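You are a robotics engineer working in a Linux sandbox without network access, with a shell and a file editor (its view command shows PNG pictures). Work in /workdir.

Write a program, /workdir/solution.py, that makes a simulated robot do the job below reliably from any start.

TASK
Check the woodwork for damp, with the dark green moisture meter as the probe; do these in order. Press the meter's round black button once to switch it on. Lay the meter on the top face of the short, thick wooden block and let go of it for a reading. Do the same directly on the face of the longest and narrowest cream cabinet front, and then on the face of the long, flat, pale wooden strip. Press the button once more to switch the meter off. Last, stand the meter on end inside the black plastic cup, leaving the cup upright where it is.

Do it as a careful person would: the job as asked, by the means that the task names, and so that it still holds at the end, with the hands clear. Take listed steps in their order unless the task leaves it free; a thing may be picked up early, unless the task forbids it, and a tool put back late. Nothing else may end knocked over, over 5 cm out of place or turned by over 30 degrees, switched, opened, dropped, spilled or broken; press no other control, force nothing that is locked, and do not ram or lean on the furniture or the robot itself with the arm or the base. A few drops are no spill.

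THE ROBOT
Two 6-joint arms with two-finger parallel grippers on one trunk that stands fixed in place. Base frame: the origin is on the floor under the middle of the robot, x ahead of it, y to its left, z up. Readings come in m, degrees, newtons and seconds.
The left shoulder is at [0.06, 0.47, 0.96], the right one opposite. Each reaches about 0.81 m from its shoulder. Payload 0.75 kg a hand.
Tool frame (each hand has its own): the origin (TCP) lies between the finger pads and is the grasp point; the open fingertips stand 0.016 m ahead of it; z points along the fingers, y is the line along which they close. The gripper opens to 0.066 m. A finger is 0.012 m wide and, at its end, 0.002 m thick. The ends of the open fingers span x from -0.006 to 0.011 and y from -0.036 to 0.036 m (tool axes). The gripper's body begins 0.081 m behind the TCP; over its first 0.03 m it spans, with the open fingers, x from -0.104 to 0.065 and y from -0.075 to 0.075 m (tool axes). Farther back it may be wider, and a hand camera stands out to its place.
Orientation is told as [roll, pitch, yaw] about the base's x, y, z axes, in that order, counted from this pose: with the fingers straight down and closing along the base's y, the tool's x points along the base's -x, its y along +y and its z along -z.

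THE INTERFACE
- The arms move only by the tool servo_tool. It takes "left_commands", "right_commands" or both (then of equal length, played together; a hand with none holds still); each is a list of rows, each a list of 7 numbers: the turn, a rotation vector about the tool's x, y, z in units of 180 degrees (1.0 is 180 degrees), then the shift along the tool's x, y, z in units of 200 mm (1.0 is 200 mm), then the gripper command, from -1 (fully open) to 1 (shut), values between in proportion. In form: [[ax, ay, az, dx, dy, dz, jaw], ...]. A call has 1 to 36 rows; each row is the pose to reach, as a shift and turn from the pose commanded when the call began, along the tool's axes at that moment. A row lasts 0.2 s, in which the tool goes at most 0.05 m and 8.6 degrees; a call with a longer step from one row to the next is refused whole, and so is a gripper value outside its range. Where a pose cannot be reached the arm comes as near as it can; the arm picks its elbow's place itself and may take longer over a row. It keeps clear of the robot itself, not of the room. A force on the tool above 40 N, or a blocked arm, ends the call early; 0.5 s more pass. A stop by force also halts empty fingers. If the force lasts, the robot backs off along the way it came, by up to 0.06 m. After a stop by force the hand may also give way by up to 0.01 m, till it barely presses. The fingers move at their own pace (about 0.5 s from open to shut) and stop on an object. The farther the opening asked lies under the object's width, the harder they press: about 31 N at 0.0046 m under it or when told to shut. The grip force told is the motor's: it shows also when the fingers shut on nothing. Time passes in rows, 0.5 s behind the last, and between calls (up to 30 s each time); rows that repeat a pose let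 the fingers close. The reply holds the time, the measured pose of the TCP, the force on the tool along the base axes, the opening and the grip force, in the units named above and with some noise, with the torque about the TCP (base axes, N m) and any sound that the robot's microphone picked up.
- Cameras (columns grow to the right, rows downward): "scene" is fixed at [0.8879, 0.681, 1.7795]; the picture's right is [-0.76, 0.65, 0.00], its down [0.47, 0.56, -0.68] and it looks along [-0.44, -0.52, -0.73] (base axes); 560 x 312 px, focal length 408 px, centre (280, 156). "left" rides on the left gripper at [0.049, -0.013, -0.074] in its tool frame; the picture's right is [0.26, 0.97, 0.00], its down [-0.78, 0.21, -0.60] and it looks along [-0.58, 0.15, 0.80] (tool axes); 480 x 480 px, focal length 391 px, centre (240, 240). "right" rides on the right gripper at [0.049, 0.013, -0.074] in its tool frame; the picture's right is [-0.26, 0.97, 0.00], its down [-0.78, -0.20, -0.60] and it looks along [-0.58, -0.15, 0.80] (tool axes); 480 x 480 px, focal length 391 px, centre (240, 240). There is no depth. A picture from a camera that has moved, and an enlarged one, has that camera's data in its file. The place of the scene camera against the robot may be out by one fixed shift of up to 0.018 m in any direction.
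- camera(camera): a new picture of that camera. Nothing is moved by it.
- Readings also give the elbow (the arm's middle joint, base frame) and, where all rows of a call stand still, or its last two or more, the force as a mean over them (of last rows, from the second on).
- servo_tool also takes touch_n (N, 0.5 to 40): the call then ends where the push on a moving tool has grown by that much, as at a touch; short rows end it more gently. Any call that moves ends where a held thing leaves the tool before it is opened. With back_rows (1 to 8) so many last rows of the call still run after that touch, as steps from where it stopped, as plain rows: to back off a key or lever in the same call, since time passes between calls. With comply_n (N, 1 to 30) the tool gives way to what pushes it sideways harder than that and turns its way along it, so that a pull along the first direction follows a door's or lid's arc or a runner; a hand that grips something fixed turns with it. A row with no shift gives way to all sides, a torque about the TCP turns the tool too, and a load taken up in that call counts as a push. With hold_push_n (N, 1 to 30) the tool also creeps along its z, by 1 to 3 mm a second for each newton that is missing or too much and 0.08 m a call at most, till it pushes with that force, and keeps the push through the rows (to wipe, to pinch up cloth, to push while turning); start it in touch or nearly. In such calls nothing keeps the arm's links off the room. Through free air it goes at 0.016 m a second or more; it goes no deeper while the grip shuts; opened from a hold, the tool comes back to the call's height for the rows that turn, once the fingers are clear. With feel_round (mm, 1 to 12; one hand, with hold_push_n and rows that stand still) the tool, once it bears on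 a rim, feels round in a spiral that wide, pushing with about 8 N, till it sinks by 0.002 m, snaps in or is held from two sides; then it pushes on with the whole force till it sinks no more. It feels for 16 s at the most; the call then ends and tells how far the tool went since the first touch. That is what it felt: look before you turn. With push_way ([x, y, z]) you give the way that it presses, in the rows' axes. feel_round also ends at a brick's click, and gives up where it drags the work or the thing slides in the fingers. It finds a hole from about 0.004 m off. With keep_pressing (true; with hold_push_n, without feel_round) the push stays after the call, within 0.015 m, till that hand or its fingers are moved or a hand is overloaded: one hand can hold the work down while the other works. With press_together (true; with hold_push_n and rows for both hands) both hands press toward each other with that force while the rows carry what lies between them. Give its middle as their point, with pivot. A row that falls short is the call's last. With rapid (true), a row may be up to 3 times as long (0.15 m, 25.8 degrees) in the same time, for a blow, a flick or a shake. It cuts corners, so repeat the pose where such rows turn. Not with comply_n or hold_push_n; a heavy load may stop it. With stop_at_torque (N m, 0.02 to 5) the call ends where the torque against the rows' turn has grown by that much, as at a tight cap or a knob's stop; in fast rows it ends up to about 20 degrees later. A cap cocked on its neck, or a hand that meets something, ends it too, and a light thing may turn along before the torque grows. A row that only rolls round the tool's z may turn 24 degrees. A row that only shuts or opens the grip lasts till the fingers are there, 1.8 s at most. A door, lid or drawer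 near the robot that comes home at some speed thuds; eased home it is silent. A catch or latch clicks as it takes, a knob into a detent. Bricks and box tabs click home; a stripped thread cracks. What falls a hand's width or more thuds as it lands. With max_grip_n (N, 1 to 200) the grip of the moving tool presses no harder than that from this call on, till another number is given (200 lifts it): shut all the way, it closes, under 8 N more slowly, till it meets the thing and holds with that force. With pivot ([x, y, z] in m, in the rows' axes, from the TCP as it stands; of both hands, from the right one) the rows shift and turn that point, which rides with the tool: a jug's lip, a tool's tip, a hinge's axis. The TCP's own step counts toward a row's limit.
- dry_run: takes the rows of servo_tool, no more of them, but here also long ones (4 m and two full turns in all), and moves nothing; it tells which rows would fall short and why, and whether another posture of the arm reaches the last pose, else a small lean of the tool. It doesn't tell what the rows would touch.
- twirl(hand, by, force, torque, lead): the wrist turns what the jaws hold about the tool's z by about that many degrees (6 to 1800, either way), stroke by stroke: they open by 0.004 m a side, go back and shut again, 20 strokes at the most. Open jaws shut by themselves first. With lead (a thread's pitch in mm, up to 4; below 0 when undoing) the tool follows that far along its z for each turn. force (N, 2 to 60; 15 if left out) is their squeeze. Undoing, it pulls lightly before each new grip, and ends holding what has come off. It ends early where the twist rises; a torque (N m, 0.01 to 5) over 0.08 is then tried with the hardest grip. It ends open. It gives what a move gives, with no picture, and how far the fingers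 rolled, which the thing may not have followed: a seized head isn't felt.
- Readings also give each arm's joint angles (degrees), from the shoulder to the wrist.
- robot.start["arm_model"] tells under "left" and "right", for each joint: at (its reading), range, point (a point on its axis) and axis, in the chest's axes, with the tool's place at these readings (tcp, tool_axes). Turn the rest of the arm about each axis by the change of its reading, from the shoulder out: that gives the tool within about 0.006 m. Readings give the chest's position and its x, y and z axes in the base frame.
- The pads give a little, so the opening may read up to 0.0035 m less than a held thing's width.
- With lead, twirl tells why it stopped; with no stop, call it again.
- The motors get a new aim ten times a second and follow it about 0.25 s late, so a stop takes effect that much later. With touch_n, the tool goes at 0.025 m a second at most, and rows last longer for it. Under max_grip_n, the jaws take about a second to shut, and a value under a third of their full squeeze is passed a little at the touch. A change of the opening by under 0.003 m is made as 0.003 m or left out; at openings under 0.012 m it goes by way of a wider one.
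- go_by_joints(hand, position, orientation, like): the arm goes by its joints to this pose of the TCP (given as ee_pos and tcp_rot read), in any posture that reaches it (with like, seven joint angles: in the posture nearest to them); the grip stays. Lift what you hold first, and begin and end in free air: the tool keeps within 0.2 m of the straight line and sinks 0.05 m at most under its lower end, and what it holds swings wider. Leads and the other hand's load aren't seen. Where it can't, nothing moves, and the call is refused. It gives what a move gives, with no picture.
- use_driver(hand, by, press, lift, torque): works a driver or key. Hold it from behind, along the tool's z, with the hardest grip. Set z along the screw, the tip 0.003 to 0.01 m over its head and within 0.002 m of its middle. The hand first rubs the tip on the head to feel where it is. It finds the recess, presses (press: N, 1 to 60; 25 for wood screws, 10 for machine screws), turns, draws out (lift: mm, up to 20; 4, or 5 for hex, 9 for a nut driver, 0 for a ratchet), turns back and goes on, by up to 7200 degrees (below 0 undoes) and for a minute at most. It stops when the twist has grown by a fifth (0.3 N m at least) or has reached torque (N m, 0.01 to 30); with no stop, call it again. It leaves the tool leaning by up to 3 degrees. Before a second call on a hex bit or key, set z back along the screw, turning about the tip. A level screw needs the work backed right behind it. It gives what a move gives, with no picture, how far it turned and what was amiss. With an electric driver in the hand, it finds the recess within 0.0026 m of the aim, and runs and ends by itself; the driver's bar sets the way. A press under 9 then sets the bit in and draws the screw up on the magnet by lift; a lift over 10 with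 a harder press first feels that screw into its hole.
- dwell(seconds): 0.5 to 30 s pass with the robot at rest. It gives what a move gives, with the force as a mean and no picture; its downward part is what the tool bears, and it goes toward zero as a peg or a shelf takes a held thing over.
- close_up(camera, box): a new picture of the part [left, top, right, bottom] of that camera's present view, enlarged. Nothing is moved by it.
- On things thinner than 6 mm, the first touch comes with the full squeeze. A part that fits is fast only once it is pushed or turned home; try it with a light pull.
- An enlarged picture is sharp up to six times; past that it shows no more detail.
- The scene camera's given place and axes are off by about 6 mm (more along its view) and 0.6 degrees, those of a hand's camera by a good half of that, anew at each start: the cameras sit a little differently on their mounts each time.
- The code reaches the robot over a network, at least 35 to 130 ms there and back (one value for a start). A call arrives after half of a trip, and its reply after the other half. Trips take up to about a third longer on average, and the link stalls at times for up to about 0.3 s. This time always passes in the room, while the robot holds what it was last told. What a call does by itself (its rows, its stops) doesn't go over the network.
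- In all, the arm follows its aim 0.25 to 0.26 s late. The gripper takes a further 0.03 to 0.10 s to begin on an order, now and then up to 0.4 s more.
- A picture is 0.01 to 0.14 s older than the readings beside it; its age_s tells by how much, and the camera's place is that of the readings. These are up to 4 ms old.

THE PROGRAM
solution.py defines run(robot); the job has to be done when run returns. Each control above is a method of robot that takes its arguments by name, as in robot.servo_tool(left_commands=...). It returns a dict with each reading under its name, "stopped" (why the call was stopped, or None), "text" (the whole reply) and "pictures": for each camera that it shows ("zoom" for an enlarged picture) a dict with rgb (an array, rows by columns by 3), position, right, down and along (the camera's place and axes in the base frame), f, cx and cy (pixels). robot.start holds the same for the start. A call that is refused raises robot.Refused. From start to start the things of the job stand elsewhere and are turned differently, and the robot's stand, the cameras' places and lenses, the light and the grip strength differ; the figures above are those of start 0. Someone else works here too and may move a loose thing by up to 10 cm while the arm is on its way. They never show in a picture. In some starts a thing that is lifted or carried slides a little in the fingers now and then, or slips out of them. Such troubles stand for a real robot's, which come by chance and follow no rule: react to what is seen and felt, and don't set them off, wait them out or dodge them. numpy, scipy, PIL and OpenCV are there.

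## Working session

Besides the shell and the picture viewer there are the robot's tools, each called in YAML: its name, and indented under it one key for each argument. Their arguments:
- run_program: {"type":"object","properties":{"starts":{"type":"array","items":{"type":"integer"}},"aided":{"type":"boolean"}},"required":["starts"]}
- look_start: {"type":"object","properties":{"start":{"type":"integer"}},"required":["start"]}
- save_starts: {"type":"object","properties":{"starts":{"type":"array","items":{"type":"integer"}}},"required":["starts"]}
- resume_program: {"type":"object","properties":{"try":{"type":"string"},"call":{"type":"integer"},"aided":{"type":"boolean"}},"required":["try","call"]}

Start 0 reads:
t: 0.0
left_ee_pos: [0.2796, 0.0782, 1.1204]
left_tcp_rot: [0.6, 0.3, -0.1]
left_force: [1.0, 0.6, 0.1]
left_moment: [0.01, -0.01, 0.01]
left_gripper_width: 0.066
left_grip_force: 0.2
left_joint angles: [60.7, 22.8, 0.0, 46.4, 0.0, 111.5, 60.6]
left_elbow: [0.144, 0.321, 1.2139]
right_ee_pos: [0.3107, -0.1703, 1.1207]
right_tcp_rot: [-0.4, 0.4, 0.1]
right_force: [0.2, -1.3, 0.1]
right_moment: [-0.04, 0.03, 0.0]
right_gripper_width: 0.066
right_grip_force: 0.1
right_joint angles: [50.0, 8.2, 0.0, 67.9, 0.0, 104.5, 49.9]
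right_elbow: [0.1251, -0.3921, 1.2489]
chest position: [-0.0001, -0.0001, 0.9599]
chest axes: [[1.0, 0.0, 0.0], [0.0, 1.0, 0.0], [0.0, 0.0, 1.0]]
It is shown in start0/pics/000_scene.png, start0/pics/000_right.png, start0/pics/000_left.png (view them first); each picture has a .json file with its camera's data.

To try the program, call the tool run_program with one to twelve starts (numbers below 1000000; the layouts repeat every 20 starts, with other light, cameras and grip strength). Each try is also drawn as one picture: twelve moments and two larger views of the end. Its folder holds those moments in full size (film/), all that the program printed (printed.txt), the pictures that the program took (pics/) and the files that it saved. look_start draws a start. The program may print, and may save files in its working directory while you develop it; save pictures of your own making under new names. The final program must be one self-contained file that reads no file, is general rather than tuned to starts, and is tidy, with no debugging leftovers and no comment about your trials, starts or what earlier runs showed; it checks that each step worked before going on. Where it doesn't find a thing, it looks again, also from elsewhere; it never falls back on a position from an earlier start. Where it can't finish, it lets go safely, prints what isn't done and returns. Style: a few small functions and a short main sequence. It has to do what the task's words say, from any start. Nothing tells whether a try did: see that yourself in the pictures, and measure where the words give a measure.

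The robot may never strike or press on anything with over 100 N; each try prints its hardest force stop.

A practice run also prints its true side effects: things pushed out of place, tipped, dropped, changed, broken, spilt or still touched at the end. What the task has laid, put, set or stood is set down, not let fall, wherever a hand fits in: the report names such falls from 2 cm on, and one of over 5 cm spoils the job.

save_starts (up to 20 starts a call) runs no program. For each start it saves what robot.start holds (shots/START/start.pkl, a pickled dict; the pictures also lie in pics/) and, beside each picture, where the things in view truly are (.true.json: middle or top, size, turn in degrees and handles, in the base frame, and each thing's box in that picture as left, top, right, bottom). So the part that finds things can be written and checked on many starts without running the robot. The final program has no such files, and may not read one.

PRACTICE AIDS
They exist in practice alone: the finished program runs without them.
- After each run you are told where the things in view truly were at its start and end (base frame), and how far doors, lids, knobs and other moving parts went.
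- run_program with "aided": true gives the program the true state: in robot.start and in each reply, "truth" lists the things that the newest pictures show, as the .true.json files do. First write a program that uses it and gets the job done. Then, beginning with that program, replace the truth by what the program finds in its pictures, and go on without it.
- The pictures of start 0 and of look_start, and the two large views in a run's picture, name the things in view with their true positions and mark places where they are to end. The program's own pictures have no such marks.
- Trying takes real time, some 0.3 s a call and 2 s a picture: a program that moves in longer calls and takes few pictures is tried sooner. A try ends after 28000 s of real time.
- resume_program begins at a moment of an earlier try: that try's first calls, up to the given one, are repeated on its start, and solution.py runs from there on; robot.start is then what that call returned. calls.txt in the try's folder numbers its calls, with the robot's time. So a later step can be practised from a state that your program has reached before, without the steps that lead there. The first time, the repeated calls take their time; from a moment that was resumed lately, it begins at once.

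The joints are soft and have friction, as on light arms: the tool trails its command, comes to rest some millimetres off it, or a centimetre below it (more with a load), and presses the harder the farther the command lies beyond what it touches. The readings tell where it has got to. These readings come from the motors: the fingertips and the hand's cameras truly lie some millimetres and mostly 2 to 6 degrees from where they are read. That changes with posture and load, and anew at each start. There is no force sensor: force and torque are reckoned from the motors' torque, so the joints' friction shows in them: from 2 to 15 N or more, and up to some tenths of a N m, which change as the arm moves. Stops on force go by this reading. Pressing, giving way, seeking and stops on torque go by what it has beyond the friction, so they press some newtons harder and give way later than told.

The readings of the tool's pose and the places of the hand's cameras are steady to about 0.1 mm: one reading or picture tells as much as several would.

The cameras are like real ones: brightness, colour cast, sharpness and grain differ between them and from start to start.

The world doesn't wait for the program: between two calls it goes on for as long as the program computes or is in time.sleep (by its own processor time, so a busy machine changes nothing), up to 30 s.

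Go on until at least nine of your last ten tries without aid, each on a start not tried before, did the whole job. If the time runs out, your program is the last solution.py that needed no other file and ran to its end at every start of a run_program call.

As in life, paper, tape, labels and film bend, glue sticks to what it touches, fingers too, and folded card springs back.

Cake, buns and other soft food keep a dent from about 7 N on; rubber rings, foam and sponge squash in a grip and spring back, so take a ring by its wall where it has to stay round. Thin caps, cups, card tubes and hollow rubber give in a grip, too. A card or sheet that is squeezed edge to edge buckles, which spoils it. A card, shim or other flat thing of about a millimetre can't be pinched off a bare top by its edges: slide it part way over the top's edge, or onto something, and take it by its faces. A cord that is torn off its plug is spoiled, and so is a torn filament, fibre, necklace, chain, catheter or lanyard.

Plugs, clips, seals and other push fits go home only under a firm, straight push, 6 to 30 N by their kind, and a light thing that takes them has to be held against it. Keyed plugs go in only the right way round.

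```bash
cd /workdir; ls -laR . | head -50; cat start0/pics/*.json; nproc; free -g; python3 -c "import cv2, scipy, numpy, sys; print(cv2.__version__, scipy.__version__, numpy.__version__, sys.version)"; pip list 2>/dev/null
```

```text
.:
total 16
drwxr-xr-x  4 agent agent 4096 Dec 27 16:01 .
drwxr-xr-x 22 root  root  4096 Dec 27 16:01 ..
drwxr-xr-x  2 agent agent 4096 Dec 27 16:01 pics
drwxr-xr-x  3 agent agent 4096 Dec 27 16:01 start0

./pics:
total 8
drwxr-xr-x 2 agent agent 4096 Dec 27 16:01 .
drwxr-xr-x 4 agent agent 4096 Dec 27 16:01 ..

./start0:
total 12
drwxr-xr-x 3 agent agent 4096 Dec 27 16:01 .
drwxr-xr-x 4 agent agent 4096 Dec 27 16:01 ..
drwxr-xr-x 2 agent agent 4096 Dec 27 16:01 pics

./start0/pics:
total 936
drwxr-xr-x 2 agent agent   4096 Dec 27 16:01 .
drwxr-xr-x 3 agent agent   4096 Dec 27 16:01 ..
-rw-r--r-- 1 agent agent    197 Jan  1  1970 000_left.json
-rw-r--r-- 1 agent agent 283677 Jan  1  1970 000_left.png
-rw-r--r-- 1 agent agent    199 Jan  1  1970 000_right.json
-rw-r--r-- 1 agent agent 374994 Jan  1  1970 000_right.png
-rw-r--r-- 1 agent agent    197 Jan  1  1970 000_scene.json
-rw-r--r-- 1 agent agent 273978 Jan  1  1970 000_scene.png
{"position": [0.2326, 0.0647, 1.1942], "right": [-0.2538, 0.9672, 0.0102], "down": [0.7784, 0.1979, 0.5958], "along": [0.5743, 0.1592, -0.803], "f": 390.7, "cx": 240.0, "cy": 240.0, "age_s": 0.019}{"position": [0.2627, -0.1578, 1.1952], "right": [0.2544, 0.967, -0.0081], "down": [0.7789, -0.1998, 0.5945], "along": [0.5733, -0.1576, -0.8041], "f": 390.7, "cx": 240.0, "cy": 240.0, "age_s": 0.03}{"position": [0.8879, 0.681, 1.7795], "right": [-0.7641, 0.6451, 0.0], "down": [0.4714, 0.5584, -0.6826], "along": [-0.4404, -0.5216, -0.7308], "f": 408.5, "cx": 280.0, "cy": 156.0, "age_s": 0.059}2
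               total        used        free      shared  buff/cache   available
Mem:               3           0           3           0           0           3
Swap:              0           0           0
4.12.0 1.16.1 2.3.5 3.13.15 (main, Aug  5 2026, 12:25:43) [GCC 15.3.0]
```

View /workdir/start0/pics/000_scene.png

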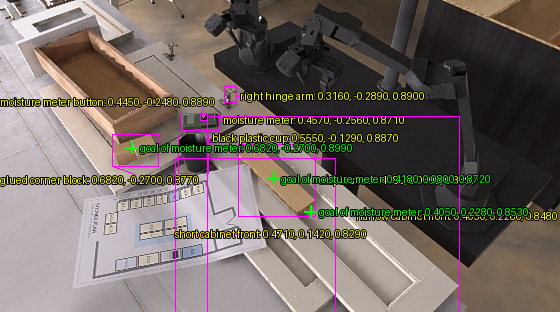

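View /workdir/start0/pics/000_right.png

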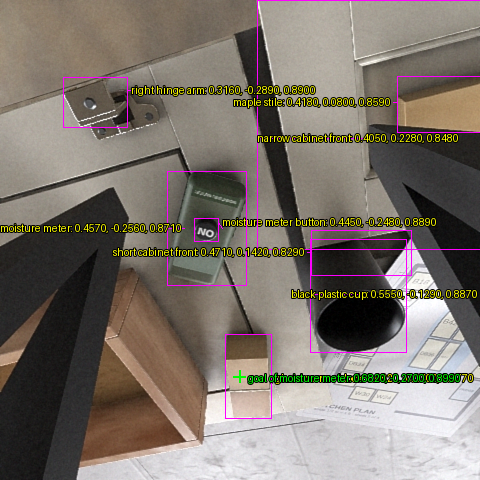

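View /workdir/start0/pics/000_left.png

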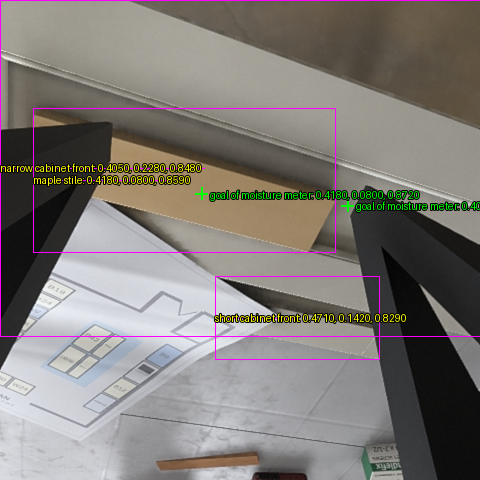

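save_starts:
  starts: [0,1,2,3,4,5,6,7,8,9,10,11,12,13,14,15,16,17,18,19]

```text
shots/0: start.pkl, pics/000_scene.true.json, pics/000_right.true.json, pics/000_left.true.json
shots/1: start.pkl, pics/000_scene.true.json, pics/000_right.true.json, pics/000_left.true.json
shots/2: start.pkl, pics/000_scene.true.json, pics/000_right.true.json, pics/000_left.true.json
shots/3: start.pkl, pics/000_scene.true.json, pics/000_right.true.json, pics/000_left.true.json
shots/4: start.pkl, pics/000_scene.true.json, pics/000_right.true.json, pics/000_left.true.json
shots/5: start.pkl, pics/000_scene.true.json, pics/000_right.true.json, pics/000_left.true.json
shots/6: start.pkl, pics/000_scene.true.json, pics/000_right.true.json, pics/000_left.true.json
shots/7: start.pkl, pics/000_scene.true.json, pics/000_right.true.json, pics/000_left.true.json
shots/8: start.pkl, pics/000_scene.true.json, pics/000_right.true.json, pics/000_left.true.json
shots/9: start.pkl, pics/000_scene.true.json, pics/000_right.true.json, pics/000_left.true.json
shots/10: start.pkl, pics/000_scene.true.json, pics/000_right.true.json, pics/000_left.true.json
shots/11: start.pkl, pics/000_scene.true.json, pics/000_right.true.json, pics/000_left.true.json
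shots/12: start.pkl, pics/000_scene.true.json, pics/000_right.true.json, pics/000_left.true.json
shots/13: start.pkl, pics/000_scene.true.json, pics/000_right.true.json, pics/000_left.true.json
shots/14: start.pkl, pics/000_scene.true.json, pics/000_right.true.json, pics/000_left.true.json
shots/15: start.pkl, pics/000_scene.true.json, pics/000_right.true.json, pics/000_left.true.json
shots/16: start.pkl, pics/000_scene.true.json, pics/000_right.true.json, pics/000_left.true.json
shots/17: start.pkl, pics/000_scene.true.json, pics/000_right.true.json, pics/000_left.true.json
shots/18: start.pkl, pics/000_scene.true.json, pics/000_right.true.json, pics/000_left.true.json
shots/19: start.pkl, pics/000_scene.true.json, pics/000_right.true.json, pics/000_left.true.json
```

```bash
cd /workdir; ls shots/0 shots/0/pics; for c in scene right left; do cat shots/0/pics/000_$c.true.json; echo; done; python3 -c "
import pickle
s=pickle.load(open('shots/0/start.pkl','rb'))
for k,v in s.items():
    if k=='pictures':
        for c,p in v.items(): print(c,{a:(b if a!='rgb' else b.shape) for a,b in p.items()})
    else: print(k,repr(v))
"
```

```text
shots/0:
pics
start.pkl

shots/0/pics:
000_left.json
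000_left.png
000_left.true.json
000_right.json
000_right.png
000_right.true.json
000_scene.json
000_scene.png
000_scene.true.json
{"time_s": 0.0, "things": [{"name": "moisture meter button", "centre": [0.445, -0.248, 0.889], "handles": [[0.445, -0.248, 0.893]], "moves": "slides", "axis": [0.0, 0.0, -1.0], "now": -0.0, "shut_open": [0.0, 0.004], "box": [200, 114, 207, 120]}, {"name": "moisture meter", "centre": [0.457, -0.256, 0.871], "size": [0.055, 0.12, 0.026], "yaw": -123.0, "tilt": 0, "foot_top_z": [0.858, 0.884], "box": [181, 113, 219, 130]}, {"name": "glued corner block", "centre": [0.682, -0.27, 0.877], "size": [0.12, 0.05, 0.038], "yaw": -12.0, "tilt": 0, "foot_top_z": [0.858, 0.896], "box": [112, 134, 158, 166]}, {"name": "narrow cabinet front", "centre": [0.405, 0.228, 0.848], "size": [0.775, 0.24, 0.019], "yaw": 88.0, "tilt": 0, "foot_top_z": [0.839, 0.858], "box": [207, 116, 459, 312]}, {"name": "maple stile", "centre": [0.418, 0.08, 0.859], "size": [0.28, 0.066, 0.019], "yaw": 89.0, "tilt": 0, "foot_top_z": [0.85, 0.869], "box": [238, 144, 315, 216]}, {"name": "black plastic cup", "centre": [0.555, -0.129, 0.887], "size": [0.084, 0.082, 0.095], "yaw": 90.0, "tilt": 0, "foot_top_z": [0.839, 0.934], "box": [178, 133, 208, 173]}, {"name": "right hinge arm", "centre": [0.316, -0.289, 0.89], "handles": [[0.318, -0.289, 0.898]], "moves": "turns", "axis": [-0.01, 1.0, 0.0], "pivot": [0.326, -0.289, 0.863], "now": -0.0, "shut_open": [0.0, 80.0], "box": [224, 86, 236, 102]}, {"name": "short cabinet front", "centre": [0.471, 0.142, 0.829], "size": [0.595, 0.305, 0.019], "yaw": 89.0, "tilt": 0, "foot_top_z": [0.82, 0.839], "box": [175, 158, 335, 312]}]}
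{"time_s": 0.0, "things": [{"name": "moisture meter button", "centre": [0.445, -0.248, 0.889], "handles": [[0.445, -0.248, 0.893]], "moves": "slides", "axis": [0.0, 0.0, -1.0], "now": -0.0, "shut_open": [0.0, 0.004], "box": [194, 218, 218, 241]}, {"name": "moisture meter", "centre": [0.457, -0.256, 0.871], "size": [0.055, 0.12, 0.026], "yaw": -123.0, "tilt": 0, "foot_top_z": [0.858, 0.884], "box": [167, 171, 246, 285]}, {"name": "glued corner block", "centre": [0.682, -0.27, 0.877], "size": [0.12, 0.05, 0.038], "yaw": -12.0, "tilt": 0, "foot_top_z": [0.858, 0.896], "box": [225, 334, 271, 418]}, {"name": "narrow cabinet front", "centre": [0.405, 0.228, 0.848], "size": [0.775, 0.24, 0.019], "yaw": 88.0, "tilt": 0, "foot_top_z": [0.839, 0.858], "box": [257, 0, 480, 249]}, {"name": "maple stile", "centre": [0.418, 0.08, 0.859], "size": [0.28, 0.066, 0.019], "yaw": 89.0, "tilt": 0, "foot_top_z": [0.85, 0.869], "box": [397, 76, 480, 132]}, {"name": "black plastic cup", "centre": [0.555, -0.129, 0.887], "size": [0.084, 0.082, 0.095], "yaw": 90.0, "tilt": 0, "foot_top_z": [0.839, 0.934], "box": [310, 239, 406, 352]}, {"name": "right hinge arm", "centre": [0.316, -0.289, 0.89], "handles": [[0.318, -0.289, 0.898]], "moves": "turns", "axis": [-0.01, 1.0, 0.0], "pivot": [0.326, -0.289, 0.863], "now": -0.0, "shut_open": [0.0, 80.0], "box": [63, 77, 127, 127]}, {"name": "short cabinet front", "centre": [0.471, 0.142, 0.829], "size": [0.595, 0.305, 0.019], "yaw": 89.0, "tilt": 0, "foot_top_z": [0.82, 0.839], "box": [311, 230, 411, 275]}]}
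{"time_s": 0.0, "things": [{"name": "moisture meter button", "centre": [0.445, -0.248, 0.889], "handles": [[0.445, -0.248, 0.893]], "moves": "slides", "axis": [0.0, 0.0, -1.0], "now": -0.0, "shut_open": [0.0, 0.004]}, {"name": "moisture meter", "centre": [0.457, -0.256, 0.871], "size": [0.055, 0.12, 0.026], "yaw": -123.0, "tilt": 0, "foot_top_z": [0.858, 0.884]}, {"name": "glued corner block", "centre": [0.682, -0.27, 0.877], "size": [0.12, 0.05, 0.038], "yaw": -12.0, "tilt": 0, "foot_top_z": [0.858, 0.896]}, {"name": "narrow cabinet front", "centre": [0.405, 0.228, 0.848], "size": [0.775, 0.24, 0.019], "yaw": 88.0, "tilt": 0, "foot_top_z": [0.839, 0.858], "box": [0, 0, 480, 336]}, {"name": "maple stile", "centre": [0.418, 0.08, 0.859], "size": [0.28, 0.066, 0.019], "yaw": 89.0, "tilt": 0, "foot_top_z": [0.85, 0.869], "box": [33, 108, 335, 252]}, {"name": "black plastic cup", "centre": [0.555, -0.129, 0.887], "size": [0.084, 0.082, 0.095], "yaw": 90.0, "tilt": 0, "foot_top_z": [0.839, 0.934]}, {"name": "right hinge arm", "centre": [0.316, -0.289, 0.89], "handles": [[0.318, -0.289, 0.898]], "moves": "turns", "axis": [-0.01, 1.0, 0.0], "pivot": [0.326, -0.289, 0.863], "now": -0.0, "shut_open": [0.0, 80.0]}, {"name": "short cabinet front", "centre": [0.471, 0.142, 0.829], "size": [0.595, 0.305, 0.019], "yaw": 89.0, "tilt": 0, "foot_top_z": [0.82, 0.839], "box": [215, 276, 379, 359]}]}
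stopped None
text 't: 0.0\nleft_ee_pos: [0.2796, 0.0782, 1.1204]\nleft_tcp_rot: [0.6, 0.3, -0.1]\nleft_force: [1.0, 0.6, 0.1]\nleft_moment: [0.01, -0.01, 0.01]\nleft_gripper_width: 0.066\nleft_grip_force: 0.2\nleft_joint angles: [60.7, 22.8, 0.0, 46.4, 0.0, 111.5, 60.6]\nleft_elbow: [0.144, 0.321, 1.2139]\nright_ee_pos: [0.3107, -0.1703, 1.1207]\nright_tcp_rot: [-0.4, 0.4, 0.1]\nright_force: [0.2, -1.3, 0.1]\nright_moment: [-0.04, 0.03, 0.0]\nright_gripper_width: 0.066\nright_grip_force: 0.1\nright_joint angles: [50.0, 8.2, 0.0, 67.9, 0.0, 104.5, 49.9]\nright_elbow: [0.1251, -0.3921, 1.2489]\nchest position: [-0.0001, -0.0001, 0.9599]\nchest axes: [[1.0, 0.0, 0.0], [0.0, 1.0, 0.0], [0.0, 0.0, 1.0]]'
t 0.0
left_ee_pos [0.2796, 0.0782, 1.1204]
left_tcp_rot [0.6, 0.3, -0.1]
left_force [1.0, 0.6, 0.1]
left_moment [0.01, -0.01, 0.01]
left_gripper_width 0.066
left_grip_force 0.2
left_joint angles [60.7, 22.8, 0.0, 46.4, 0.0, 111.5, 60.6]
left_elbow [0.144, 0.321, 1.2139]
right_ee_pos [0.3107, -0.1703, 1.1207]
right_tcp_rot [-0.4, 0.4, 0.1]
right_force [0.2, -1.3, 0.1]
right_moment [-0.04, 0.03, 0.0]
right_gripper_width 0.066
right_grip_force 0.1
right_joint angles [50.0, 8.2, 0.0, 67.9, 0.0, 104.5, 49.9]
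right_elbow [0.1251, -0.3921, 1.2489]
chest position [-0.0001, -0.0001, 0.9599]
chest axes [[1.0, 0.0, 0.0], [0.0, 1.0, 0.0], [0.0, 0.0, 1.0]]
scene {'position': array([0.8879, 0.681 , 1.7795]), 'right': array([-0.7641,  0.6451,  0.    ]), 'down': array([ 0.4714,  0.5584, -0.6826]), 'along': array([-0.4404, -0.5216, -0.7308]), 'f': 408.5, 'cx': 280.0, 'cy': 156.0, 'age_s': 0.059, 'rgb': (312, 560, 3)}
right {'position': array([ 0.2627, -0.1578,  1.1952]), 'right': array([ 0.2544,  0.967 , -0.0081]), 'down': array([ 0.7789, -0.1998,  0.5945]), 'along': array([ 0.5733, -0.1576, -0.8041]), 'f': 390.7, 'cx': 240.0, 'cy': 240.0, 'age_s': 0.03, 'rgb': (480, 480, 3)}
left {'position': array([0.2326, 0.0647, 1.1942]), 'right': array([-0.2538,  0.9672,  0.0102]), 'down': array([0.7784, 0.1979, 0.5958]), 'along': array([ 0.5743,  0.1592, -0.803 ]), 'f': 390.7, 'cx': 240.0, 'cy': 240.0, 'age_s': 0.019, 'rgb': (480, 480, 3)}
arm_model {'left': {'at': [60.74, 22.78, 0.0, 46.41, 0.01, 111.46, 60.6], 'range': [[-175.0, 175.0], [-104.0, 70.0], [0.0, 0.0], [2.0, 178.0], [-175.0, 175.0], [-105.0, 126.0], [-175.0, 175.0]], 'point': [[0.06, 0.47, -0.0481], [0.06, 0.47, 0.0], [0.06, 0.47, 0.0], [0.1436, 0.3208, 0.2536], [0.235, 0.1577, 0.3246], [0.2807, 0.0761, 0.3602], [0.2801, 0.0772, 0.2554]], 'axis': [[0.0, 0.0, -1.0], [0.8724, 0.4888, 0.0], [0.0, 0.0, 0.0], [0.8724, 0.4888, 0.0], [-0.4569, 0.8155, -0.3553], [0.8724, 0.4887, -0.0001], [0.0056, -0.0097, 0.9999]], 'slides': [False, False, False, False, False, False, False], 'tcp': [0.2796, 0.0781, 0.1604], 'tool_axes': [[-1.0, 0.0017, 0.0048], [0.0018, 1.0, 0.0097], [-0.0048, 0.0097, -0.9999]]}, 'right': {'at': [50.04, 8.16, 0.0, 67.95, 0.04, 104.47, 49.88], 'range': [[-175.0, 175.0], [-104.0, 70.0], [0.0, 0.0], [2.0, 178.0], [-175.0, 175.0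], [-105.0, 126.0], [-175.0, 175.0]], 'point': [[0.06, -0.47, -0.048], [0.06, -0.47, 0.0], [0.06, -0.47, 0.0], [0.1252, -0.3922, 0.2885], [0.2499, -0.2434, 0.3365], [0.3122, -0.1689, 0.3605], [0.3115, -0.1697, 0.2558]], 'axis': [[0.0, 0.0, 1.0], [-0.7665, 0.6422, 0.0], [0.0, 0.0, 0.0], [-0.7665, 0.6422, 0.0], [0.6234, 0.7441, 0.2401], [-0.7666, 0.6421, 0.0007], [-0.007, -0.0073, -0.9999]], 'slides': [False, False, False, False, False, False, False], 'tcp': [0.3109, -0.1704, 0.1608], 'tool_axes': [[-1.0, -0.0023, 0.0062], [-0.0023, 1.0, -0.0073], [-0.0062, -0.0073, -1.0]]}}
```

```bash
cd /workdir; mkdir -p dev; cat > dev/tab.py <<'E'
import json,pickle,sys,glob,os
for s in sorted(int(os.path.basename(p)) for p in glob.glob('shots/*')):
    T={}
    for c in ('scene','right','left'):
        for t in json.load(open(f'shots/{s}/pics/000_{c}.true.json'))['things']:
            T.setdefault(t['name'],t)
    st=pickle.load(open(f'shots/{s}/start.pkl','rb'))
    print('==',s,st['left_ee_pos'],st['right_ee_pos'],st['chest position'],st['pictures']['scene']['position'],st['pictures']['scene']['f'],st['pictures']['left']['f'], st['arm_model']['left']['point'][1])
    for n in sorted(T):
        t=T[n]
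        print('   %-24s'%n,t['centre'],t.get('size'),t.get('yaw'),t.get('tilt'),t.get('foot_top_z'))
E
python3 dev/tab.py
```

```text
== 0 [0.2796, 0.0782, 1.1204] [0.3107, -0.1703, 1.1207] [-0.0001, -0.0001, 0.9599] [0.8879 0.681  1.7795] 408.5 390.7 [0.06, 0.47, 0.0]
   black plastic cup        [0.555, -0.129, 0.887] [0.084, 0.082, 0.095] 90.0 0 [0.839, 0.934]
   glued corner block       [0.682, -0.27, 0.877] [0.12, 0.05, 0.038] -12.0 0 [0.858, 0.896]
   maple stile              [0.418, 0.08, 0.859] [0.28, 0.066, 0.019] 89.0 0 [0.85, 0.869]
   moisture meter           [0.457, -0.256, 0.871] [0.055, 0.12, 0.026] -123.0 0 [0.858, 0.884]
   moisture meter button    [0.445, -0.248, 0.889] None None None None
   narrow cabinet front     [0.405, 0.228, 0.848] [0.775, 0.24, 0.019] 88.0 0 [0.839, 0.858]
   right hinge arm          [0.316, -0.289, 0.89] None None None None
   short cabinet front      [0.471, 0.142, 0.829] [0.595, 0.305, 0.019] 89.0 0 [0.82, 0.839]
== 1 [0.3966, 0.4697, 1.1163] [0.3396, -0.3207, 1.1214] [0.0001, 0.0, 0.9599] [ 0.6673 -0.5855  1.8032] 300.5 390.7 [0.06, 0.47, 0.0]
   black plastic cup        [0.555, -0.279, 0.887] [0.084, 0.082, 0.095] 90.0 0 [0.839, 0.934]
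   glued corner block       [0.681, -0.377, 0.877] [0.12, 0.05, 0.038] -21.0 0 [0.858, 0.896]
   maple stile              [0.418, -0.07, 0.859] [0.28, 0.066, 0.019] 89.0 0 [0.85, 0.869]
   moisture meter           [0.423, -0.377, 0.871] [0.055, 0.12, 0.026] -97.0 0 [0.858, 0.884]
   moisture meter button    [0.409, -0.375, 0.889] None None None None
   narrow cabinet front     [0.405, 0.078, 0.848] [0.775, 0.24, 0.019] 88.0 0 [0.839, 0.858]
   right hinge arm          [0.316, -0.439, 0.89] None None None None
   short cabinet front      [0.471, -0.008, 0.829] [0.595, 0.305, 0.019] 89.0 0 [0.82, 0.839]
== 2 [0.3969, 0.4699, 1.1172] [0.3963, -0.4014, 1.1214] [-0.0002, 0.0001, 0.96] [1.2318 0.3616 1.6351] 428.6 390.7 [0.06, 0.47, 0.0]
   black plastic cup        [0.555, -0.229, 0.887] [0.084, 0.082, 0.095] 90.0 0 [0.839, 0.934]
   glued corner block       [0.731, -0.353, 0.877] [0.12, 0.05, 0.038] -73.0 0 [0.858, 0.896]
   hinged cabinet front     [0.553, -0.585, 0.85] [0.615, 0.5, 0.022] 91.0 0 [0.839, 0.861]
   left hinge arm           [0.32, -0.77, 0.89] None None None None
   maple stile              [0.418, -0.02, 0.859] [0.28, 0.066, 0.019] 89.0 0 [0.85, 0.869]
   moisture meter           [0.584, -0.352, 0.871] [0.055, 0.12, 0.026] 89.0 0 [0.858, 0.884]
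   moisture meter button    [0.598, -0.352, 0.889] None None None None
   narrow cabinet front     [0.405, 0.128, 0.848] [0.775, 0.24, 0.019] 88.0 0 [0.839, 0.858]
   right hinge arm          [0.316, -0.389, 0.89] None None None None
== 3 [0.2871, 0.0425, 1.1198] [0.3015, -0.1861, 1.1209] [0.0, 0.0, 0.9597] [0.6765 0.6568 1.8544] 321.1 390.7 [0.06, 0.47, 0.0]
   black plastic cup        [0.605, -0.179, 0.887] [0.084, 0.082, 0.095] 90.0 0 [0.839, 0.934]
   glued corner block       [0.73, -0.3, 0.877] [0.12, 0.05, 0.038] -94.0 0 [0.858, 0.896]
   maple stile              [0.468, 0.03, 0.859] [0.28, 0.066, 0.019] 89.0 0 [0.85, 0.869]
   moisture meter           [0.62, -0.289, 0.871] [0.055, 0.12, 0.026] -97.0 0 [0.858, 0.884]
   moisture meter button    [0.606, -0.287, 0.889] None None None None
   narrow cabinet front     [0.455, 0.178, 0.848] [0.775, 0.24, 0.019] 88.0 0 [0.839, 0.858]
   right hinge arm          [0.366, -0.339, 0.89] None None None None
   short cabinet front      [0.521, 0.092, 0.829] [0.595, 0.305, 0.019] 89.0 0 [0.82, 0.839]
== 4 [0.3, 0.4704, 1.1579] [0.2784, -0.2197, 1.1573] [-0.0002, 0.0001, 0.9601] [1.08   0.4439 1.7089] 428.6 390.7 [0.06, 0.47, 0.0]
   black plastic cup        [0.555, -0.228, 0.887] [0.084, 0.082, 0.095] 90.0 0 [0.839, 0.934]
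   glued corner block       [0.727, -0.327, 0.877] [0.12, 0.05, 0.038] 4.0 0 [0.858, 0.896]
   maple stile              [0.418, -0.019, 0.859] [0.28, 0.066, 0.019] 89.0 0 [0.85, 0.869]
   moisture meter           [0.582, -0.356, 0.871] [0.055, 0.12, 0.026] 70.0 0 [0.858, 0.884]
   moisture meter button    [0.596, -0.361, 0.889] None None None None
   narrow cabinet front     [0.405, 0.128, 0.848] [0.775, 0.24, 0.019] 88.0 0 [0.839, 0.858]
   right hinge arm          [0.317, -0.389, 0.89] None None None None
== 5 [0.2792, 0.0791, 1.1201] [0.2852, -0.21, 1.1216] [0.0, 0.0, 0.9602] [0.8943 0.6183 1.8044] 394.6 390.7 [0.06, 0.47, 0.0]
   black plastic cup        [0.605, -0.129, 0.887] [0.084, 0.082, 0.095] 90.0 0 [0.839, 0.934]
   glued corner block       [0.663, -0.247, 0.877] [0.12, 0.05, 0.038] 124.0 0 [0.858, 0.896]
   maple stile              [0.468, 0.08, 0.859] [0.28, 0.066, 0.019] 89.0 0 [0.85, 0.869]
   moisture meter           [0.456, -0.229, 0.871] [0.055, 0.12, 0.026] -65.0 0 [0.858, 0.884]
   moisture meter button    [0.443, -0.235, 0.889] None None None None
   narrow cabinet front     [0.455, 0.228, 0.848] [0.775, 0.24, 0.019] 88.0 0 [0.839, 0.858]
   right hinge arm          [0.366, -0.289, 0.89] None None None None
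   short cabinet front      [0.521, 0.142, 0.829] [0.595, 0.305, 0.019] 89.0 0 [0.82, 0.839]
== 6 [0.3003, 0.4696, 1.1584] [0.3111, -0.2804, 1.1618] [0.0001, 0.0002, 0.9598] [ 0.7343 -0.7621  1.5287] 296.2 390.7 [0.06, 0.47, 0.0]
   black plastic cup        [0.555, -0.229, 0.887] [0.084, 0.082, 0.095] 90.0 0 [0.839, 0.934]
   glued corner block       [0.723, -0.318, 0.877] [0.12, 0.05, 0.038] 152.0 0 [0.858, 0.896]
   maple stile              [0.418, -0.02, 0.859] [0.28, 0.066, 0.019] 89.0 0 [0.85, 0.869]
   moisture meter           [0.404, -0.354, 0.871] [0.055, 0.12, 0.026] -136.0 0 [0.858, 0.884]
   moisture meter button    [0.394, -0.344, 0.889] None None None None
   narrow cabinet front     [0.405, 0.128, 0.848] [0.775, 0.24, 0.019] 88.0 0 [0.839, 0.858]
   right hinge arm          [0.316, -0.389, 0.89] None None None None
== 7 [0.2774, 0.0843, 1.1194] [0.2973, -0.1924, 1.1217] [0.0001, 0.0, 0.9602] [ 0.9944 -0.4852  1.5358] 364.7 390.7 [0.06, 0.47, 0.0]
   black plastic cup        [0.555, -0.129, 0.887] [0.084, 0.082, 0.095] 90.0 0 [0.839, 0.934]
   glued corner block       [0.646, -0.255, 0.877] [0.12, 0.05, 0.038] 87.0 0 [0.858, 0.896]
   maple stile              [0.418, 0.08, 0.859] [0.28, 0.066, 0.019] 89.0 0 [0.85, 0.869]
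   moisture meter           [0.466, -0.225, 0.871] [0.055, 0.12, 0.026] -176.0 0 [0.858, 0.884]
   moisture meter button    [0.465, -0.211, 0.889] None None None None
   narrow cabinet front     [0.405, 0.228, 0.848] [0.775, 0.24, 0.019] 88.0 0 [0.839, 0.858]
   right hinge arm          [0.316, -0.289, 0.89] None None None None
   short cabinet front      [0.471, 0.142, 0.829] [0.595, 0.305, 0.019] 89.0 0 [0.82, 0.839]
== 8 [0.3003, 0.4705, 1.1579] [0.3073, -0.2846, 1.1792] [0.0, -0.0001, 0.9601] [ 1.4265 -0.5727  1.7129] 428.6 390.7 [0.06, 0.47, 0.0]
   black plastic cup        [0.555, -0.229, 0.887] [0.084, 0.082, 0.095] 90.0 0 [0.839, 0.934]
   glued corner block       [0.646, -0.375, 0.877] [0.12, 0.05, 0.038] 161.0 0 [0.858, 0.896]
   maple stile              [0.418, -0.02, 0.859] [0.28, 0.066, 0.019] 89.0 0 [0.85, 0.869]
   moisture meter           [0.39, -0.327, 0.873] [0.055, 0.12, 0.026] 142.0 2 [0.858, 0.887]
   moisture meter button    [0.399, -0.315, 0.89] None None None None
   narrow cabinet front     [0.405, 0.128, 0.848] [0.775, 0.24, 0.019] 88.0 0 [0.839, 0.858]
   right hinge arm          [0.316, -0.389, 0.89] None None None None
== 9 [0.2867, 0.0471, 1.1189] [0.3041, -0.1813, 1.1209] [0.0, -0.0, 0.96] [ 1.1458 -0.2667  1.6425] 367.4 390.7 [0.06, 0.47, 0.0]
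   black plastic cup        [0.555, -0.129, 0.887] [0.084, 0.082, 0.095] 90.0 0 [0.839, 0.934]
   glued corner block       [0.695, -0.244, 0.877] [0.12, 0.05, 0.038] 128.0 0 [0.858, 0.896]
   maple stile              [0.418, 0.08, 0.859] [0.28, 0.066, 0.019] 89.0 0 [0.85, 0.869]
   moisture meter           [0.466, -0.253, 0.871] [0.055, 0.12, 0.026] -72.0 0 [0.858, 0.884]
   moisture meter button    [0.452, -0.257, 0.889] None None None None
   narrow cabinet front     [0.405, 0.228, 0.848] [0.775, 0.24, 0.019] 88.0 0 [0.839, 0.858]
   right hinge arm          [0.316, -0.289, 0.89] None None None None
   short cabinet front      [0.471, 0.142, 0.829] [0.595, 0.305, 0.019] 89.0 0 [0.82, 0.839]
== 10 [0.2787, 0.0809, 1.1199] [0.2864, -0.2092, 1.1214] [0.0, 0.0, 0.9601] [0.7331 0.7105 1.8638] 331.1 390.7 [0.06, 0.47, 0.0]
   black plastic cup        [0.605, -0.129, 0.887] [0.084, 0.082, 0.095] 90.0 0 [0.839, 0.934]
   glued corner block       [0.744, -0.269, 0.877] [0.12, 0.05, 0.038] 25.0 0 [0.858, 0.896]
   maple stile              [0.468, 0.08, 0.859] [0.28, 0.066, 0.019] 89.0 0 [0.85, 0.869]
   moisture meter           [0.452, -0.232, 0.871] [0.055, 0.12, 0.026] -108.0 0 [0.858, 0.884]
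   moisture meter button    [0.438, -0.228, 0.889] None None None None
   narrow cabinet front     [0.455, 0.228, 0.848] [0.775, 0.24, 0.019] 88.0 0 [0.839, 0.858]
   right hinge arm          [0.366, -0.289, 0.89] None None None None
   short cabinet front      [0.521, 0.142, 0.829] [0.595, 0.305, 0.019] 89.0 0 [0.82, 0.839]
== 11 [0.3964, 0.471, 1.1178] [0.357, -0.4602, 1.1221] [-0.0001, 0.0001, 0.9601] [1.2019 0.2328 1.6021] 428.6 390.7 [0.06, 0.47, 0.0]
   black plastic cup        [0.555, -0.278, 0.887] [0.084, 0.082, 0.095] 90.0 0 [0.839, 0.934]
   glued corner block       [0.683, -0.363, 0.877] [0.12, 0.05, 0.038] 167.0 0 [0.858, 0.896]
   hinged cabinet front     [0.553, -0.635, 0.85] [0.615, 0.5, 0.022] 91.0 0 [0.839, 0.861]
   left hinge arm           [0.321, -0.82, 0.89] None None None None
   maple stile              [0.418, -0.069, 0.859] [0.28, 0.066, 0.019] 89.0 0 [0.85, 0.869]
   moisture meter           [0.513, -0.395, 0.871] [0.055, 0.12, 0.026] 137.0 0 [0.858, 0.884]
   moisture meter button    [0.523, -0.384, 0.889] None None None None
   narrow cabinet front     [0.405, 0.078, 0.848] [0.775, 0.24, 0.019] 88.0 0 [0.839, 0.858]
   plain cabinet front      [0.526, -0.655, 0.829] [0.61, 0.45, 0.019] 89.0 0 [0.82, 0.839]
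   right hinge arm          [0.317, -0.439, 0.89] None None None None
== 12 [0.2858, 0.0515, 1.1196] [0.2861, -0.2094, 1.1221] [-0.0002, 0.0, 0.9599] [0.5085 0.9616 1.5847] 312.8 390.7 [0.06, 0.47, 0.0]
   black plastic cup        [0.555, -0.179, 0.887] [0.084, 0.082, 0.095] 90.0 0 [0.839, 0.934]
   glued corner block       [0.723, -0.332, 0.877] [0.12, 0.05, 0.038] 4.0 0 [0.858, 0.896]
   maple stile              [0.418, 0.03, 0.859] [0.28, 0.066, 0.019] 89.0 0 [0.85, 0.869]
   moisture meter           [0.409, -0.273, 0.871] [0.055, 0.12, 0.026] 103.0 0 [0.858, 0.884]
   moisture meter button    [0.423, -0.27, 0.889] None None None None
   narrow cabinet front     [0.405, 0.178, 0.848] [0.775, 0.24, 0.019] 88.0 0 [0.839, 0.858]
   right hinge arm          [0.316, -0.339, 0.89] None None None None
   short cabinet front      [0.471, 0.092, 0.829] [0.595, 0.305, 0.019] 89.0 0 [0.82, 0.839]
== 13 [0.3971, 0.4705, 1.1165] [0.3043, -0.2873, 1.1216] [-0.0, 0.0002, 0.9601] [0.5821 0.6315 1.8651] 299.6 390.7 [0.06, 0.47, 0.0]
   black plastic cup        [0.555, -0.229, 0.887] [0.084, 0.082, 0.095] 90.0 0 [0.839, 0.934]
   glued corner block       [0.725, -0.338, 0.877] [0.12, 0.05, 0.038] -35.0 0 [0.858, 0.896]
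   maple stile              [0.418, -0.02, 0.859] [0.28, 0.066, 0.019] 89.0 0 [0.85, 0.869]
   moisture meter           [0.41, -0.342, 0.871] [0.055, 0.12, 0.026] 30.0 0 [0.858, 0.884]
   moisture meter button    [0.417, -0.354, 0.889] None None None None
   narrow cabinet front     [0.405, 0.128, 0.848] [0.775, 0.24, 0.019] 88.0 0 [0.839, 0.858]
   right hinge arm          [0.316, -0.389, 0.89] None None None None
== 14 [0.3967, 0.47, 1.1167] [0.2973, -0.3579, 1.1223] [0.0001, 0.0001, 0.96] [ 1.2471 -0.1879  1.5667] 414.0 390.7 [0.06, 0.47, 0.0]
   black plastic cup        [0.555, -0.228, 0.887] [0.084, 0.082, 0.095] 90.0 0 [0.839, 0.934]
   glued corner block       [0.654, -0.351, 0.877] [0.12, 0.05, 0.038] -153.0 0 [0.858, 0.896]
   hinged cabinet front     [0.553, -0.585, 0.85] [0.615, 0.5, 0.022] 91.0 0 [0.839, 0.861]
   maple stile              [0.418, -0.019, 0.859] [0.28, 0.066, 0.019] 89.0 0 [0.85, 0.869]
   moisture meter           [0.411, -0.332, 0.871] [0.055, 0.12, 0.026] 34.0 0 [0.858, 0.884]
   moisture meter button    [0.419, -0.344, 0.889] None None None None
   narrow cabinet front     [0.405, 0.128, 0.848] [0.775, 0.24, 0.019] 88.0 0 [0.839, 0.858]
   plain cabinet front      [0.526, -0.605, 0.829] [0.61, 0.45, 0.019] 89.0 0 [0.82, 0.839]
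   right hinge arm          [0.317, -0.389, 0.89] None None None None
== 15 [0.3967, 0.4702, 1.1166] [0.3234, -0.2659, 1.1215] [-0.0001, 0.0001, 0.9602] [0.7324 0.9388 1.5475] 344.5 390.7 [0.06, 0.47, 0.0]
   black plastic cup        [0.555, -0.129, 0.887] [0.084, 0.082, 0.095] 90.0 0 [0.839, 0.934]
   glued corner block       [0.703, -0.21, 0.877] [0.12, 0.05, 0.038] -174.0 0 [0.858, 0.896]
   hinged cabinet front     [0.553, -0.485, 0.85] [0.615, 0.5, 0.022] 91.0 0 [0.839, 0.861]
   maple stile              [0.418, 0.08, 0.859] [0.28, 0.066, 0.019] 89.0 0 [0.85, 0.869]
   moisture meter           [0.413, -0.258, 0.871] [0.055, 0.12, 0.026] -63.0 0 [0.858, 0.884]
   moisture meter button    [0.4, -0.265, 0.889] None None None None
   narrow cabinet front     [0.405, 0.228, 0.848] [0.775, 0.24, 0.019] 88.0 0 [0.839, 0.858]
   plain cabinet front      [0.526, -0.505, 0.829] [0.61, 0.45, 0.019] 89.0 0 [0.82, 0.839]
   right hinge arm          [0.316, -0.289, 0.89] None None None None
   short cabinet front      [0.471, 0.142, 0.829] [0.595, 0.305, 0.019] 89.0 0 [0.82, 0.839]
== 16 [0.3003, 0.4703, 1.1581] [0.2844, -0.3067, 1.191] [0.0001, -0.0, 0.9601] [1.0551 0.1343 1.8594] 428.6 390.7 [0.06, 0.47, 0.0]
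   black plastic cup        [0.555, -0.229, 0.887] [0.084, 0.082, 0.095] 90.0 0 [0.839, 0.934]
   glued corner block       [0.734, -0.324, 0.877] [0.12, 0.05, 0.038] -134.0 0 [0.858, 0.896]
   maple stile              [0.418, -0.02, 0.859] [0.28, 0.066, 0.019] 89.0 0 [0.85, 0.869]
   moisture meter           [0.424, -0.344, 0.871] [0.055, 0.12, 0.026] -5.0 0 [0.858, 0.884]
   moisture meter button    [0.423, -0.358, 0.889] None None None None
   narrow cabinet front     [0.405, 0.128, 0.848] [0.775, 0.24, 0.019] 88.0 0 [0.839, 0.858]
   right hinge arm          [0.316, -0.389, 0.89] None None None None
== 17 [0.2856, 0.0517, 1.1193] [0.3296, -0.2582, 1.1211] [-0.0, -0.0, 0.96] [1.2422 0.4618 1.5917] 428.6 390.7 [0.06, 0.47, 0.0]
   black plastic cup        [0.605, -0.179, 0.887] [0.084, 0.082, 0.095] 90.0 0 [0.839, 0.934]
   glued corner block       [0.704, -0.324, 0.877] [0.12, 0.05, 0.038] -171.0 0 [0.858, 0.896]
   maple stile              [0.468, 0.03, 0.859] [0.28, 0.066, 0.019] 89.0 0 [0.85, 0.869]
   moisture meter           [0.514, -0.277, 0.871] [0.055, 0.12, 0.026] 78.0 0 [0.858, 0.884]
   moisture meter button    [0.528, -0.28, 0.889] None None None None
   narrow cabinet front     [0.455, 0.178, 0.848] [0.775, 0.24, 0.019] 88.0 0 [0.839, 0.858]
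   right hinge arm          [0.366, -0.339, 0.89] None None None None
   short cabinet front      [0.521, 0.092, 0.829] [0.595, 0.305, 0.019] 89.0 0 [0.82, 0.839]
== 18 [0.3968, 0.4693, 1.1168] [0.3268, -0.2611, 1.1209] [0.0, -0.0, 0.96] [ 0.7572 -0.5362  1.7025] 314.1 390.7 [0.06, 0.47, 0.0]
   black plastic cup        [0.555, -0.179, 0.887] [0.084, 0.082, 0.095] 90.0 0 [0.839, 0.934]
   glued corner block       [0.623, -0.299, 0.877] [0.12, 0.05, 0.038] 165.0 0 [0.858, 0.896]
   maple stile              [0.418, 0.03, 0.859] [0.28, 0.066, 0.019] 89.0 0 [0.85, 0.869]
   moisture meter           [0.416, -0.285, 0.871] [0.055, 0.12, 0.026] 58.0 0 [0.858, 0.884]
   moisture meter button    [0.428, -0.293, 0.889] None None None None
   narrow cabinet front     [0.405, 0.178, 0.848] [0.775, 0.24, 0.019] 88.0 0 [0.839, 0.858]
   right hinge arm          [0.316, -0.339, 0.89] None None None None
== 19 [0.2849, 0.0585, 1.1187] [0.331, -0.2563, 1.1209] [0.0, 0.0003, 0.9598] [0.981  0.6947 1.7642] 428.6 390.7 [0.06, 0.47, 0.0]
   black plastic cup        [0.555, -0.129, 0.887] [0.084, 0.082, 0.095] 90.0 0 [0.839, 0.934]
   glued corner block       [0.754, -0.274, 0.877] [0.12, 0.05, 0.038] -171.0 0 [0.858, 0.896]
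   hinged cabinet front     [0.553, -0.485, 0.85] [0.615, 0.5, 0.022] 91.0 0 [0.839, 0.861]
   maple stile              [0.418, 0.08, 0.859] [0.28, 0.066, 0.019] 89.0 0 [0.85, 0.869]
   moisture meter           [0.536, -0.256, 0.871] [0.055, 0.12, 0.026] -90.0 0 [0.858, 0.884]
   moisture meter button    [0.522, -0.256, 0.889] None None None None
   narrow cabinet front     [0.405, 0.228, 0.848] [0.775, 0.24, 0.019] 88.0 0 [0.839, 0.858]
   plain cabinet front      [0.526, -0.505, 0.829] [0.61, 0.45, 0.019] 89.0 0 [0.82, 0.839]
   right hinge arm          [0.316, -0.289, 0.89] None None None None
   short cabinet front      [0.471, 0.142, 0.829] [0.595, 0.305, 0.019] 89.0 0 [0.82, 0.839]
```

```bash
cd /workdir; cat > dev/mont.py <<'E'
import cv2,numpy as np,sys
def mont(files,cols,out,scale=1.0,labels=None):
    ims=[cv2.imread(f) if isinstance(f,str) else f for f in files]
    ims=[cv2.resize(i,None,fx=scale,fy=scale,interpolation=cv2.INTER_AREA if scale<1 else cv2.INTER_CUBIC) for i in ims]
    h=max(i.shape[0] for i in ims);w=max(i.shape[1] for i in ims)
    rows=(len(ims)+cols-1)//cols
    M=np.zeros((rows*h,cols*w,3),np.uint8)
    for k,i in enumerate(ims):
        if labels: cv2.putText(i,str(labels[k]),(4,18),0,0.6,(0,255,255),2)
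        M[k//cols*h:k//cols*h+i.shape[0],k%cols*w:k%cols*w+i.shape[1]]=i
    cv2.imwrite(out,M)
if __name__=='__main__':
    mont([f'shots/{s}/pics/000_scene.png' for s in range(10)],3,'dev/m0.png',labels=range(10))
    mont([f'shots/{s}/pics/000_scene.png' for s in range(10,20)],3,'dev/m1.png',labels=range(10,20))
E
python3 dev/mont.py
```

```text
(no output)
```

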